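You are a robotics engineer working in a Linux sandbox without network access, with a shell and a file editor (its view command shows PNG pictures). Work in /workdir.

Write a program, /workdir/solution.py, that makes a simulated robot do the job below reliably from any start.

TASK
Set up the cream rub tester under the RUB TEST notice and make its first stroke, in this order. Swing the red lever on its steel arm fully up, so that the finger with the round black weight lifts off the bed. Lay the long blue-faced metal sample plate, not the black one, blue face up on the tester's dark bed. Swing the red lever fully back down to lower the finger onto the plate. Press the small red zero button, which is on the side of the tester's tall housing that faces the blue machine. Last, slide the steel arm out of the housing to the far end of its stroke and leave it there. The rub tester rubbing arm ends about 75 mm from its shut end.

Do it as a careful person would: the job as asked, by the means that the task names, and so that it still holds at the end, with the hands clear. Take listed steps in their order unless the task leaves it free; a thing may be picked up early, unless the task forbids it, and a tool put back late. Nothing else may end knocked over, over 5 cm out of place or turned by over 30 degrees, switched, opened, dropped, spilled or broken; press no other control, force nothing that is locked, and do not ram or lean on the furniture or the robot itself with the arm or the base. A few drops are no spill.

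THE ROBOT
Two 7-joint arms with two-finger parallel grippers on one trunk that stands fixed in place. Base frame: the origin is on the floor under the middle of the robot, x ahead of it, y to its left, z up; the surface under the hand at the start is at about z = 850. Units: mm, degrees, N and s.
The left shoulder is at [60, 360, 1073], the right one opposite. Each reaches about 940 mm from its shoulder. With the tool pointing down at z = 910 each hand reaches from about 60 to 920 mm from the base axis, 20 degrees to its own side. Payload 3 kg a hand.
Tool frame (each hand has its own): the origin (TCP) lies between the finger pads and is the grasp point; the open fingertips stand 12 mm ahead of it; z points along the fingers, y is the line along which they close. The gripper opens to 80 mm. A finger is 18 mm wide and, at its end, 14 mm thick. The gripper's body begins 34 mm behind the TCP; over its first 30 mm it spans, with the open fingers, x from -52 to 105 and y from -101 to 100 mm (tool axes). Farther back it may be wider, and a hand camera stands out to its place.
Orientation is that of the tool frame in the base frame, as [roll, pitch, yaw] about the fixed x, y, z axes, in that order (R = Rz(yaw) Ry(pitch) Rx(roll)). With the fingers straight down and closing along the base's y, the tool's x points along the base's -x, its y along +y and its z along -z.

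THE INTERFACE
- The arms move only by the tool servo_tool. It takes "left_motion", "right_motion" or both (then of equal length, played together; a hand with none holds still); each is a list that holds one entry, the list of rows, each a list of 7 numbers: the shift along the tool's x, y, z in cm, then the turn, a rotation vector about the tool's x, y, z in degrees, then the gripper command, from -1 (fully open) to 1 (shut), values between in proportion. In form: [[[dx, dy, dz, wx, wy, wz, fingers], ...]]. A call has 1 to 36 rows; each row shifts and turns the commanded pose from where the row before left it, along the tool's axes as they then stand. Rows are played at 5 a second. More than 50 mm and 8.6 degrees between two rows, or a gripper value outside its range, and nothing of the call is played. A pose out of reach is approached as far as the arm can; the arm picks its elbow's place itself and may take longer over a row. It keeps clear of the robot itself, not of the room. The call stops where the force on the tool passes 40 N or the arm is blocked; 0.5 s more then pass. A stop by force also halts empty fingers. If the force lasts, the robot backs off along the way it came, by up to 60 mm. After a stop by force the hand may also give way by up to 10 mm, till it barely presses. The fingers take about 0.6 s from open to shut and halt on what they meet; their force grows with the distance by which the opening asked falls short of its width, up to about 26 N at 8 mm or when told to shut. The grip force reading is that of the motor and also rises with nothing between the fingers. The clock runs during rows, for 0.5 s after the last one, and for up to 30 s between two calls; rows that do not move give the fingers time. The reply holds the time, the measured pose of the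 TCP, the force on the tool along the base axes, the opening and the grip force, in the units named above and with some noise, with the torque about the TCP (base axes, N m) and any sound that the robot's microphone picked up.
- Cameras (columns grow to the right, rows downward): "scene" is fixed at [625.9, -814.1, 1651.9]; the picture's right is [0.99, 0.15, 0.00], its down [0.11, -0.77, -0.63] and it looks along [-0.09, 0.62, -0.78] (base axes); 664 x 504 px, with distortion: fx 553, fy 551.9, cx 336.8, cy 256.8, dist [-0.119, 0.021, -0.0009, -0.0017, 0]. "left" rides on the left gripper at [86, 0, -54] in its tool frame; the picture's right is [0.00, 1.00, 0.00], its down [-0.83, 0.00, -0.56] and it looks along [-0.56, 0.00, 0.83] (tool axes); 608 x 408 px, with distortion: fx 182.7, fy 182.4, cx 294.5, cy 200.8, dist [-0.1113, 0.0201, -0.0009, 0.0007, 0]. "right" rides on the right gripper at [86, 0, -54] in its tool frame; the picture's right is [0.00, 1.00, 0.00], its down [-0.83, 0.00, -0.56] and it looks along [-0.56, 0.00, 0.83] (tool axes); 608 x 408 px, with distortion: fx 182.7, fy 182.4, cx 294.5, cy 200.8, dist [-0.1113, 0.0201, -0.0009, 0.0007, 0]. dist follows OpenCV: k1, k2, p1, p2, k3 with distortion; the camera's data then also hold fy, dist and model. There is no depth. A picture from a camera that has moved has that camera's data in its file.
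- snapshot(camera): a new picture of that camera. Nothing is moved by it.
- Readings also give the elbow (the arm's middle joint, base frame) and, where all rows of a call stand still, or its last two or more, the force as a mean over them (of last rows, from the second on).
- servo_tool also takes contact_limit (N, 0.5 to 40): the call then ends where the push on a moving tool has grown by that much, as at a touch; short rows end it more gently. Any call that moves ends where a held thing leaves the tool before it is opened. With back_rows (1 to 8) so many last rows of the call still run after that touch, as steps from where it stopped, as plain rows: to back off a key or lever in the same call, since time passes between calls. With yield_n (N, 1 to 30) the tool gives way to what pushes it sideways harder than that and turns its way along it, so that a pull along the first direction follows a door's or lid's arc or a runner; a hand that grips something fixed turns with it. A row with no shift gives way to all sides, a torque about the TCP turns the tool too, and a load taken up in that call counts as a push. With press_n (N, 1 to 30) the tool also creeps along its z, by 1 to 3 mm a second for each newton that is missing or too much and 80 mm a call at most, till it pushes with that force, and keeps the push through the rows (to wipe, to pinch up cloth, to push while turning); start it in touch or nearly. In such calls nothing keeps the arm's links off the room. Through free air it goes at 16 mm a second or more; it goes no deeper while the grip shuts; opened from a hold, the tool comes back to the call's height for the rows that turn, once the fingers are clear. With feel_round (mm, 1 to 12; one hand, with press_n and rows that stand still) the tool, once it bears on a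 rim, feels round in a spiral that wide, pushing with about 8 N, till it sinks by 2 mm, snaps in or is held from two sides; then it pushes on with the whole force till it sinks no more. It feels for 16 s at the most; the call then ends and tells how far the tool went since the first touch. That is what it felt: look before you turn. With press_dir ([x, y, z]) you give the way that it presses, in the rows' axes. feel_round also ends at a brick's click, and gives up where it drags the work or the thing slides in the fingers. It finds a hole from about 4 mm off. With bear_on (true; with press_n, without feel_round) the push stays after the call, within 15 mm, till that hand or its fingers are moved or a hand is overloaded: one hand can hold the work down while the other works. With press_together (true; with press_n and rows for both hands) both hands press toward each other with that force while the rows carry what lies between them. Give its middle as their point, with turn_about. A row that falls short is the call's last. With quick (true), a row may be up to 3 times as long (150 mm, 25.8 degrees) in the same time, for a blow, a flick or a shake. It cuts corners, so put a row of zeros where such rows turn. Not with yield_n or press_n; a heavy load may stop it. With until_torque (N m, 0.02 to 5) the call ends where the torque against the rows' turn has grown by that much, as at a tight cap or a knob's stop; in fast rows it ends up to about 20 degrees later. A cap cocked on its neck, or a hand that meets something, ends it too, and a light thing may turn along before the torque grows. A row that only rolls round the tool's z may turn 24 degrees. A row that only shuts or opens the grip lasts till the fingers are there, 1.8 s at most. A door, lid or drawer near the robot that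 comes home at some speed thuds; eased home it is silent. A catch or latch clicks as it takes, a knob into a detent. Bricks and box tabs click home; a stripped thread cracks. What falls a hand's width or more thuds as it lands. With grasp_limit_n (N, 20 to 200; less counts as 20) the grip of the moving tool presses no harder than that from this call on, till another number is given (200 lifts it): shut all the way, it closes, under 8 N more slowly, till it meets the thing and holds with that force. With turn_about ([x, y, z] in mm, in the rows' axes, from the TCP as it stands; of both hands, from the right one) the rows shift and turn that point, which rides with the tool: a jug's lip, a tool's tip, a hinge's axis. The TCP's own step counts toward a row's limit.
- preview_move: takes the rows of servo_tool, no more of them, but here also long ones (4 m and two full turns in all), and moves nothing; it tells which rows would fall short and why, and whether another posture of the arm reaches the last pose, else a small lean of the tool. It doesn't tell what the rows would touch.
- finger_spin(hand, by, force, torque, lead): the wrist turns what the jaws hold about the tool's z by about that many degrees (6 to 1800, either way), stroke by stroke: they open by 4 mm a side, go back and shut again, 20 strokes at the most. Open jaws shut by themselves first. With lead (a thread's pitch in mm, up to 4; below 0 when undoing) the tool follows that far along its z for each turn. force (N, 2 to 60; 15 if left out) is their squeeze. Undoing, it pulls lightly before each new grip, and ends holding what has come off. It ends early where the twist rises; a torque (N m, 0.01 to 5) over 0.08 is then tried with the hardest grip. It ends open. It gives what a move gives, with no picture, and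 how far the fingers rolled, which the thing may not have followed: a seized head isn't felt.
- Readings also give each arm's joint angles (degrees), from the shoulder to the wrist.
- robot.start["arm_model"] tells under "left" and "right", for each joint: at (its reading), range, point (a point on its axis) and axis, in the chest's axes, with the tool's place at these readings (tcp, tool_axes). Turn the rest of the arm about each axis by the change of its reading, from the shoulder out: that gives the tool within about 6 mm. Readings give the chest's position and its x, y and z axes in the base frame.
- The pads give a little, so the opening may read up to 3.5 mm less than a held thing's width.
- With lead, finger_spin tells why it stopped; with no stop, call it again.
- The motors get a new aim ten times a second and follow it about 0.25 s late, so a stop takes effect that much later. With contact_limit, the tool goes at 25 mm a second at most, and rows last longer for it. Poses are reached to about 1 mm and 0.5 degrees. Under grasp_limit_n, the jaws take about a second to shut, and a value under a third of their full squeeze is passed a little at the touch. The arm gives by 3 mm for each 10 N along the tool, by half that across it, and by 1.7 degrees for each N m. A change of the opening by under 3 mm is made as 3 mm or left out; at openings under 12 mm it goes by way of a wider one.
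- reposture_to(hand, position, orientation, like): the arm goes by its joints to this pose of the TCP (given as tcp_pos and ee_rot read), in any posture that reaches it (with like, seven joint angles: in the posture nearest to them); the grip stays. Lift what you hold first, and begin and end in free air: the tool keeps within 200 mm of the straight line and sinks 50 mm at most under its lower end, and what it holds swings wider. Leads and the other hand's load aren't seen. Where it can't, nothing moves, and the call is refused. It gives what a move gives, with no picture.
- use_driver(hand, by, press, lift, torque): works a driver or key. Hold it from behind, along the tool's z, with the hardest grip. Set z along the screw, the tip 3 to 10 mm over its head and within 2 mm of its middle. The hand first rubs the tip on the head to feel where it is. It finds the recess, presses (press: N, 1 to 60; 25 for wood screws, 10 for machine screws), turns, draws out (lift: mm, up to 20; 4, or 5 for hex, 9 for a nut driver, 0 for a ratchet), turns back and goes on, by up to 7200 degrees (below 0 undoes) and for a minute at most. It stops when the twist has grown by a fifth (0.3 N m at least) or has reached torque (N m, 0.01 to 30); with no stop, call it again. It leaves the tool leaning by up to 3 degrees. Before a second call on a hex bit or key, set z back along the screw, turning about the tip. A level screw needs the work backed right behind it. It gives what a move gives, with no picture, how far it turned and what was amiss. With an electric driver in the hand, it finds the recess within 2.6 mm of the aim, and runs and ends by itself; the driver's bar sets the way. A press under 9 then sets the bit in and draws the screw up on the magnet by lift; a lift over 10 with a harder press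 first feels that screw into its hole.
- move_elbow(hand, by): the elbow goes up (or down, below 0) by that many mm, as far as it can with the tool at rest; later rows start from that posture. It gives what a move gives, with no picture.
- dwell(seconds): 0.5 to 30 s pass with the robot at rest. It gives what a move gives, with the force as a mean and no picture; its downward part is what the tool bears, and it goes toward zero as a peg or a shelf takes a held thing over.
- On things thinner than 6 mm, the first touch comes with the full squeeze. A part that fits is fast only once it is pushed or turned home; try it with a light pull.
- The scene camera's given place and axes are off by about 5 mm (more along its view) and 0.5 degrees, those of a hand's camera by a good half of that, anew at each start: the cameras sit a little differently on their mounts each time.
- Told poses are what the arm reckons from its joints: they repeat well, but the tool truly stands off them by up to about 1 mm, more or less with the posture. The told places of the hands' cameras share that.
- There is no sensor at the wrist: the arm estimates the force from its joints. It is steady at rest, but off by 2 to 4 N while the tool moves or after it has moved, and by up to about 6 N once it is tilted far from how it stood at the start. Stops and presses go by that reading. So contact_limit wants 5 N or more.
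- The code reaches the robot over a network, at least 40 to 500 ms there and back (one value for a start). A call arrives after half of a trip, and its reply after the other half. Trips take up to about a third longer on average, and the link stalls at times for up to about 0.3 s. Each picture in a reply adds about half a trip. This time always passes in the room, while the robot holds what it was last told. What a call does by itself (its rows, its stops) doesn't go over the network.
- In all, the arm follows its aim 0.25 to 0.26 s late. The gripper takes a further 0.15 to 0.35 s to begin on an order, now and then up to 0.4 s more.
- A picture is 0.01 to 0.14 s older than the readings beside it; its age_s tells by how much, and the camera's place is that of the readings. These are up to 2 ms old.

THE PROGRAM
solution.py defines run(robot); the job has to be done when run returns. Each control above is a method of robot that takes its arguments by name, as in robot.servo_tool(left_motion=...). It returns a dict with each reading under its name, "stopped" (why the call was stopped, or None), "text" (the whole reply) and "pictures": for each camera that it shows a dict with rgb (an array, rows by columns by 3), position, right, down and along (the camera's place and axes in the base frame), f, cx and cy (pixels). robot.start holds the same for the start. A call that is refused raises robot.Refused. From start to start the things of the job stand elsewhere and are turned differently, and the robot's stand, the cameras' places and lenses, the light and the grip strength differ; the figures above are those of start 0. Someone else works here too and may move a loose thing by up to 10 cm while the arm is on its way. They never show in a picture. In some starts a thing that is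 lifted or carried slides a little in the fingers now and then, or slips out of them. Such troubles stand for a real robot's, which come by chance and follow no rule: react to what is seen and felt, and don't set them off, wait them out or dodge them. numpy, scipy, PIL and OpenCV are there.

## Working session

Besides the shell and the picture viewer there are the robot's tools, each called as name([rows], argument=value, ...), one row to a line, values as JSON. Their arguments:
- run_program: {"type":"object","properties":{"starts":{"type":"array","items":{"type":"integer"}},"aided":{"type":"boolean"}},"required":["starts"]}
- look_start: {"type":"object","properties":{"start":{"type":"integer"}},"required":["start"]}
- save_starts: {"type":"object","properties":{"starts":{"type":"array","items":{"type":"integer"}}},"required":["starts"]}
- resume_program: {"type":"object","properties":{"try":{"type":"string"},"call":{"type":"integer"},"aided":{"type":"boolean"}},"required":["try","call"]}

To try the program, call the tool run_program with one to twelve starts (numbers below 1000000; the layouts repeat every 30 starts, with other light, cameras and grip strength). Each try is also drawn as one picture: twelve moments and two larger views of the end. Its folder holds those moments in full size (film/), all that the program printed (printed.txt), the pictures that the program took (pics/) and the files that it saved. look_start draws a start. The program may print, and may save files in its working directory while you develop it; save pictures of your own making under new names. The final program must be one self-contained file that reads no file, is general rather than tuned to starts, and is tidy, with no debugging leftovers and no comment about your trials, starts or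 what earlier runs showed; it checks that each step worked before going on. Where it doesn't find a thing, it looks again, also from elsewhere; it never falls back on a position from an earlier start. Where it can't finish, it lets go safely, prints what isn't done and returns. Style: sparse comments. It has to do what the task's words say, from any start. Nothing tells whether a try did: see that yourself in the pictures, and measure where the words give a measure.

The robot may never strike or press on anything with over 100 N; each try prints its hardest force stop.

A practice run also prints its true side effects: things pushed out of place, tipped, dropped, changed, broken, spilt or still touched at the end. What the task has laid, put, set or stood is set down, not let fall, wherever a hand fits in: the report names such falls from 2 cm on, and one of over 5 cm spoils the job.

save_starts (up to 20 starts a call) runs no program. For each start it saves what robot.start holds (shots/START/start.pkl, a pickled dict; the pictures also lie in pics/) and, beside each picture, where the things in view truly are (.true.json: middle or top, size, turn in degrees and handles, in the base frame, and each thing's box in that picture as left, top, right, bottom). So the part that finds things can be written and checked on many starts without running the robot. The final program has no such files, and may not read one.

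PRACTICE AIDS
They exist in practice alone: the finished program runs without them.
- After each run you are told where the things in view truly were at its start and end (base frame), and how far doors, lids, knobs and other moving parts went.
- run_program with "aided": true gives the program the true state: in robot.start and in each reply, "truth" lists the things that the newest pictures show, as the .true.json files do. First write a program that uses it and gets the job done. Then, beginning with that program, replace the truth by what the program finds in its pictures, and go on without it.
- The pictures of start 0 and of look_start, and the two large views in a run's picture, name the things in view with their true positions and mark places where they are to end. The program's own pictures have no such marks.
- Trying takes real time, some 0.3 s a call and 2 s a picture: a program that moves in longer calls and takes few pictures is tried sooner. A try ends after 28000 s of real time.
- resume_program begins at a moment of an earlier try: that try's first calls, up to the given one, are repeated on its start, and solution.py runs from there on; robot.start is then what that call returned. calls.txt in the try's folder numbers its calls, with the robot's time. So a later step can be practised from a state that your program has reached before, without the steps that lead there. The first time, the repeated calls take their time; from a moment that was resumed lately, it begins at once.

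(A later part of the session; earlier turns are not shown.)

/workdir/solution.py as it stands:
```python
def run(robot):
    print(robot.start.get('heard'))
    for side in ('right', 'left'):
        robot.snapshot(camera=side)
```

resume_program(try="033_start3021", call=102)

```text
start 3021: the program ran to its end; ended at 163 s after 2 calls; force stops 0; side effects: none; picture: runs/035_start3021/film.png
truly, at the start (base frame, mm): rub tester lift lever middle [727.0, -238.0, 936.0], turned to -0.0 degrees (shut 0.0, open 50.0); rub sample plate middle [563.0, 240.0, 853.0], turned -28.0 degrees; rub tester bed top [745.0, -110.0, 880.0], turned -90.0 degrees; rub tester rubbing arm middle [745.0, -285.0, 935.0], slid to 0.0 (shut 0.0, open 85.0); rub tester crank middle [670.0, -365.0, 923.0], turned to 0.0 degrees (shut 0.0, open 360.0); rub sample plate middle [525.0, -206.0, 853.0], turned -90.0 degrees; rub tester weighted finger middle [745.0, -170.0, 966.0], slid to -0.0 (shut 0.0, open 20.0); shade booth read button middle [637.0, 410.0, 1335.0], slid to -0.0 (shut 0.0, open 4.0)
truly, at the end (base frame, mm): rub tester lift lever middle [727.0, -238.0, 936.0], turned to -0.0 degrees (shut 0.0, open 50.0); rub sample plate middle [744.0, -109.0, 883.0], turned -90.0 degrees; rub tester bed top [745.0, -110.0, 880.0], turned -90.0 degrees; rub tester zero button middle [745.0, -428.0, 970.0], slid to -0.0 (shut 0.0, open 4.0); rub tester rubbing arm middle [745.0, -285.0, 935.0], slid to 0.0 (shut 0.0, open 85.0); rub tester crank middle [670.0, -365.0, 923.0], turned to 0.0 degrees (shut 0.0, open 360.0); rub tester weighted finger middle [745.0, -170.0, 972.0], slid to 6.5 (shut 0.0, open 20.0); rub sample plate middle [525.0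, -206.0, 853.0], turned -90.0 degrees; shade booth light selector middle [634.0, 530.0, 1325.0], turned to 0.0 degrees (shut 0.0, open 120.0); knee hinge with black pads middle [575.0, -735.0, 856.0], turned -90.0 degrees; shade booth read button middle [637.0, 410.0, 1335.0], slid to -0.0 (shut 0.0, open 4.0); hinge cycler guard middle [765.0, -790.0, 1036.0], turned to -0.0 degrees (shut 0.0, open 85.0); knee hinge with blue pads middle [520.0, -735.0, 856.0], turned -90.0 degrees; hinge cycler swing arm middle [795.0, -839.0, 955.0], turned to -0.0 degrees (shut 0.0, open 60.0); shade card middle [545.0, 530.0, 852.0], turned -90.0 degrees; arm of the black-padded knee hinge middle [575.0, -840.0, 856.0], turned to 0.0 degrees (shut -120.0, open 120.0)
truly, parts that move: rub tester lift lever turns from 0 (shut) to 50 (open) degrees: -0 at the start, -0 to 50 on the way, -0 at the end; rub tester rubbing arm slides from 0 (shut) to 85 (open) mm: 0 at the start, 0 to 1.9 on the way, 0 at the end; rub tester crank turns from 0 (shut) to 360 (open) degrees: 0 at the start, 0 to 0 on the way, 0 at the end; rub tester weighted finger slides from 0 (shut) to 20 (open) mm: -0 at the start, -0 to 20 on the way, 6.5 at the end; shade booth read button slides from 0 (shut) to 4 (open) mm: -0 at the start, -0 to -0 on the way, -0 at the end; shade booth light selector turns from 0 (shut) to 120 (open) degrees: 0 at the start, 0 to 0 on the way, 0 at the end; hinge cycler power switch turns from 0 (shut) to 90 (open) degrees: 0 at the start, 0 to 0 on the way, 0 at the end; hinge cycler flex button slides from 0 (shut) to 4 (open) mm: -0 at the start, -0 to -0 on the way, -0 at the end
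None
```

resume_program(try="033_start3033", call=103)

```text
start 3033: the program ran to its end; ended at 161 s after 2 calls; force stops 0; side effects: none; picture: runs/036_start3033/film.png
truly, at the start (base frame, mm): rub tester lift lever middle [683.0, 275.0, 936.0], turned to -0.0 degrees (shut 0.0, open 50.0); rub sample plate middle [448.0, 331.0, 853.0], turned -130.0 degrees; rub tester bed top [605.0, 378.0, 880.0], turned -45.0 degrees; rub tester rubbing arm middle [728.0, 255.0, 935.0], slid to 0.0 (shut 0.0, open 85.0); rub tester weighted finger middle [647.0, 336.0, 966.0], slid to -0.0 (shut 0.0, open 20.0); rub sample plate middle [660.0, 12.0, 853.0], turned -45.0 degrees; rub tester crank middle [732.0, 145.0, 923.0], turned to 0.0 degrees (shut 0.0, open 360.0); shade card middle [110.0, 590.0, 852.0], turned -45.0 degrees
truly, at the end (base frame, mm): rub tester lift lever middle [683.0, 275.0, 936.0], turned to -0.0 degrees (shut 0.0, open 50.0); rub sample plate middle [604.0, 378.0, 883.0], turned 135.0 degrees; rub tester bed top [605.0, 378.0, 880.0], turned -45.0 degrees; rub tester zero button middle [829.0, 154.0, 970.0], slid to -0.0 (shut 0.0, open 4.0); rub tester rubbing arm middle [728.0, 255.0, 935.0], slid to 0.0 (shut 0.0, open 85.0); rub tester crank middle [732.0, 145.0, 923.0], turned to 0.0 degrees (shut 0.0, open 360.0); rub sample plate middle [660.0, 12.0, 853.0], turned -45.0 degrees; rub tester weighted finger middle [647.0, 336.0, 972.0], slid to 6.5 (shut 0.0, open 20.0); knee hinge with black pads middle [926.0, -183.0, 856.0], turned -45.0 degrees; hinge cycler guard middle [1099.0, -89.0, 1036.0], turned to -0.0 degrees (shut 0.0, open 85.0); knee hinge with blue pads middle [887.0, -222.0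, 856.0], turned -45.0 degrees; hinge cycler swing arm middle [1156.0, -102.0, 955.0], turned to -0.0 degrees (shut 0.0, open 60.0); arm of the black-padded knee hinge middle [1000.0, -258.0, 856.0], turned to 0.0 degrees (shut -120.0, open 120.0); arm of the blue-padded knee hinge middle [961.0, -297.0, 856.0], turned to 0.0 degrees (shut -120.0, open 120.0)
truly, parts that move: rub tester lift lever turns from 0 (shut) to 50 (open) degrees: -0 at the start, -0 to 50 on the way, -0 at the end; rub tester rubbing arm slides from 0 (shut) to 85 (open) mm: 0 at the start, 0 to 3.7 on the way, 0 at the end; rub tester weighted finger slides from 0 (shut) to 20 (open) mm: -0 at the start, -0 to 20 on the way, 6.5 at the end; rub tester crank turns from 0 (shut) to 360 (open) degrees: 0 at the start, 0 to 0 on the way, 0 at the end; seal tester lid turns from 0 (shut) to 85 (open) degrees: -0 at the start, -0 to -0 on the way, -0 at the end; hinge cycler power switch turns from 0 (shut) to 90 (open) degrees: 0 at the start, 0 to 0 on the way, 0 at the end; hinge cycler guard turns from 0 (shut) to 85 (open) degrees: -0 at the start, -0 to -0 on the way, -0 at the end; hinge cycler swing arm turns from 0 (shut) to 60 (open) degrees: -0 at the start, -0 to -0 on the way, -0 at the end
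None
```

resume_program(try="032_start2053", call=105)

```text
start 2053: the program ran to its end; ended at 201 s after 2 calls; force stops 0; side effects: crock zero is still touched; picture: runs/037_start2053/film.png
truly, at the start (base frame, mm): rub tester lift lever middle [677.0, -288.0, 936.0], turned to -0.0 degrees (shut 0.0, open 50.0); rub sample plate middle [514.0, -108.0, 853.0], turned -3.0 degrees; rub tester bed top [695.0, -160.0, 880.0], turned -90.0 degrees; rub tester rubbing arm middle [695.0, -335.0, 935.0], slid to 0.0 (shut 0.0, open 85.0); rub tester crank middle [620.0, -415.0, 923.0], turned to 0.0 degrees (shut 0.0, open 360.0); rub sample plate middle [475.0, -399.0, 853.0], turned -90.0 degrees; rub tester weighted finger middle [695.0, -220.0, 966.0], slid to -0.0 (shut 0.0, open 20.0)
truly, at the end (base frame, mm): rub tester lift lever middle [677.0, -286.0, 936.0], turned to -0.0 degrees (shut 0.0, open 50.0); rub sample plate middle [695.0, -161.0, 883.0], turned -90.0 degrees; rub tester bed top [695.0, -160.0, 880.0], turned -90.0 degrees; rub tester rubbing arm middle [695.0, -332.0, 935.0], slid to 2.9 (shut 0.0, open 85.0); rub tester crank middle [620.0, -415.0, 923.0], turned to 0.0 degrees (shut 0.0, open 360.0); rub sample plate middle [475.0, -399.0, 853.0], turned -90.0 degrees; rub tester weighted finger middle [695.0, -217.0, 972.0], slid to 6.5 (shut 0.0, open 20.0); knee hinge with black pads middle [525.0, -785.0, 856.0], turned -90.0 degrees; knee hinge with blue pads middle [470.0, -785.0, 856.0], turned -90.0 degrees; hinge cycler guard middle [715.0, -840.0, 1036.0], turned to -0.0 degrees (shut 0.0, open 85.0); shade card middle [495.0, 480.0, 852.0], turned -90.0 degrees; hinge cycler swing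 arm middle [745.0, -889.0, 955.0], turned to -0.0 degrees (shut 0.0, open 60.0); shade card middle [495.0, 340.0, 852.0], turned -90.0 degrees
truly, parts that move: rub tester lift lever turns from 0 (shut) to 50 (open) degrees: -0 at the start, -0 to 50 on the way, -0 at the end; rub tester rubbing arm slides from 0 (shut) to 85 (open) mm: 0 at the start, 0 to 4.7 on the way, 2.9 at the end; rub tester crank turns from 0 (shut) to 360 (open) degrees: 0 at the start, 0 to 0 on the way, 0 at the end; rub tester weighted finger slides from 0 (shut) to 20 (open) mm: -0 at the start, -0 to 20 on the way, 6.5 at the end; hinge cycler power switch turns from 0 (shut) to 90 (open) degrees: 0 at the start, 0 to 0 on the way, 0 at the end; hinge cycler flex button slides from 0 (shut) to 4 (open) mm: -0 at the start, -0 to -0 on the way, -0 at the end; hinge cycler guard turns from 0 (shut) to 85 (open) degrees: -0 at the start, -0 to -0 on the way, -0 at the end; hinge cycler swing arm turns from 0 (shut) to 60 (open) degrees: -0 at the start, -0 to -0 on the way, -0 at the end
None
```

resume_program(try="033_start3021", call=101)

```text
start 3021: the program ran to its end; ended at 161 s after 2 calls; force stops 0; side effects: crock zero is still touched; picture: runs/038_start3021/film.png
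truly, at the start (base frame, mm): rub tester lift lever middle [727.0, -238.0, 936.0], turned to -0.0 degrees (shut 0.0, open 50.0); rub sample plate middle [563.0, 240.0, 853.0], turned -28.0 degrees; rub tester bed top [745.0, -110.0, 880.0], turned -90.0 degrees; rub tester rubbing arm middle [745.0, -285.0, 935.0], slid to 0.0 (shut 0.0, open 85.0); rub tester crank middle [670.0, -365.0, 923.0], turned to 0.0 degrees (shut 0.0, open 360.0); rub sample plate middle [525.0, -206.0, 853.0], turned -90.0 degrees; rub tester weighted finger middle [745.0, -170.0, 966.0], slid to -0.0 (shut 0.0, open 20.0); shade booth read button middle [637.0, 410.0, 1335.0], slid to -0.0 (shut 0.0, open 4.0)
truly, at the end (base frame, mm): rub tester lift lever middle [727.0, -238.0, 936.0], turned to -0.0 degrees (shut 0.0, open 50.0); rub sample plate middle [744.0, -109.0, 883.0], turned -90.0 degrees; rub tester bed top [745.0, -110.0, 880.0], turned -90.0 degrees; rub tester rubbing arm middle [745.0, -285.0, 935.0], slid to 0.0 (shut 0.0, open 85.0); rub tester crank middle [670.0, -365.0, 923.0], turned to 0.0 degrees (shut 0.0, open 360.0); rub tester weighted finger middle [745.0, -170.0, 972.0], slid to 6.5 (shut 0.0, open 20.0); rub sample plate middle [525.0, -206.0, 853.0], turned -90.0 degrees; shade booth light selector middle [634.0, 530.0, 1325.0], turned to 0.0 degrees (shut 0.0, open 120.0); hinge cycler flex button middle [657.0, -770.0, 912.0], slid to -0.0 (shut 0.0, open 4.0); knee hinge with black pads middle [575.0, -735.0, 856.0], turned -90.0 degrees; shade booth read button middle [637.0, 410.0, 1335.0], slid to -0.0 (shut 0.0, open 4.0); knee hinge with blue pads middle [520.0, -735.0, 856.0], turned -90.0 degrees; hinge cycler guard middle [765.0,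 -790.0, 1036.0], turned to -0.0 degrees (shut 0.0, open 85.0); shade card middle [545.0, 530.0, 852.0], turned -90.0 degrees; hinge cycler swing arm middle [795.0, -839.0, 955.0], turned to -0.0 degrees (shut 0.0, open 60.0); shade card middle [545.0, 390.0, 852.0], turned -90.0 degrees
truly, parts that move: rub tester lift lever turns from 0 (shut) to 50 (open) degrees: -0 at the start, -0 to 50 on the way, -0 at the end; rub tester rubbing arm slides from 0 (shut) to 85 (open) mm: 0 at the start, 0 to 1.9 on the way, 0 at the end; rub tester crank turns from 0 (shut) to 360 (open) degrees: 0 at the start, 0 to 0 on the way, 0 at the end; rub tester weighted finger slides from 0 (shut) to 20 (open) mm: -0 at the start, -0 to 20 on the way, 6.5 at the end; shade booth read button slides from 0 (shut) to 4 (open) mm: -0 at the start, -0 to -0 on the way, -0 at the end; shade booth light selector turns from 0 (shut) to 120 (open) degrees: 0 at the start, 0 to 0 on the way, 0 at the end; hinge cycler power switch turns from 0 (shut) to 90 (open) degrees: 0 at the start, 0 to 0 on the way, 0 at the end; hinge cycler flex button slides from 0 (shut) to 4 (open) mm: -0 at the start, -0 to -0 on the way, -0 at the end
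None
```

resume_program(try="033_start3033", call=102)

```text
start 3033: the program ran to its end; ended at 160 s after 2 calls; force stops 0; side effects: crock zero is still touched; picture: runs/039_start3033/film.png
truly, at the start (base frame, mm): rub tester lift lever middle [683.0, 275.0, 936.0], turned to -0.0 degrees (shut 0.0, open 50.0); rub sample plate middle [448.0, 331.0, 853.0], turned -130.0 degrees; rub tester bed top [605.0, 378.0, 880.0], turned -45.0 degrees; rub tester rubbing arm middle [728.0, 255.0, 935.0], slid to 0.0 (shut 0.0, open 85.0); rub tester weighted finger middle [647.0, 336.0, 966.0], slid to -0.0 (shut 0.0, open 20.0); rub sample plate middle [660.0, 12.0, 853.0], turned -45.0 degrees; rub tester crank middle [732.0, 145.0, 923.0], turned to 0.0 degrees (shut 0.0, open 360.0); shade card middle [110.0, 590.0, 852.0], turned -45.0 degrees
truly, at the end (base frame, mm): rub tester lift lever middle [683.0, 275.0, 936.0], turned to -0.0 degrees (shut 0.0, open 50.0); rub sample plate middle [604.0, 378.0, 883.0], turned 135.0 degrees; rub tester bed top [605.0, 378.0, 880.0], turned -45.0 degrees; rub tester rubbing arm middle [728.0, 255.0, 935.0], slid to 0.0 (shut 0.0, open 85.0); rub tester crank middle [732.0, 145.0, 923.0], turned to 0.0 degrees (shut 0.0, open 360.0); rub sample plate middle [660.0, 12.0, 853.0], turned -45.0 degrees; rub tester weighted finger middle [647.0, 336.0, 972.0], slid to 6.5 (shut 0.0, open 20.0); knee hinge with black pads middle [926.0, -183.0, 856.0], turned -45.0 degrees; knee hinge with blue pads middle [887.0, -222.0, 856.0], turned -45.0 degrees; hinge cycler guard middle [1099.0, -89.0, 1036.0], turned to -0.0 degrees (shut 0.0, open 85.0); hinge cycler swing arm middle [1156.0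, -102.0, 955.0], turned to -0.0 degrees (shut 0.0, open 60.0); arm of the black-padded knee hinge middle [1000.0, -258.0, 856.0], turned to 0.0 degrees (shut -120.0, open 120.0)
truly, parts that move: rub tester lift lever turns from 0 (shut) to 50 (open) degrees: -0 at the start, -0 to 50 on the way, -0 at the end; rub tester rubbing arm slides from 0 (shut) to 85 (open) mm: 0 at the start, 0 to 3.7 on the way, 0 at the end; rub tester weighted finger slides from 0 (shut) to 20 (open) mm: -0 at the start, -0 to 20 on the way, 6.5 at the end; rub tester crank turns from 0 (shut) to 360 (open) degrees: 0 at the start, 0 to 0 on the way, 0 at the end; seal tester lid turns from 0 (shut) to 85 (open) degrees: -0 at the start, -0 to -0 on the way, -0 at the end; hinge cycler power switch turns from 0 (shut) to 90 (open) degrees: 0 at the start, 0 to 0 on the way, 0 at the end; hinge cycler guard turns from 0 (shut) to 85 (open) degrees: -0 at the start, -0 to -0 on the way, -0 at the end; hinge cycler swing arm turns from 0 (shut) to 60 (open) degrees: -0 at the start, -0 to -0 on the way, -0 at the end
None
```

```bash
cd /workdir && cp final_v2.py solution.py && cmp solution.py runs/033_start3033/solution.py && echo same && grep -n "open(\|pickle\|TRUTH\|truth\|^ *log(\|#" solution.py; grep -c "" solution.py
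```

```text
same
1108
```

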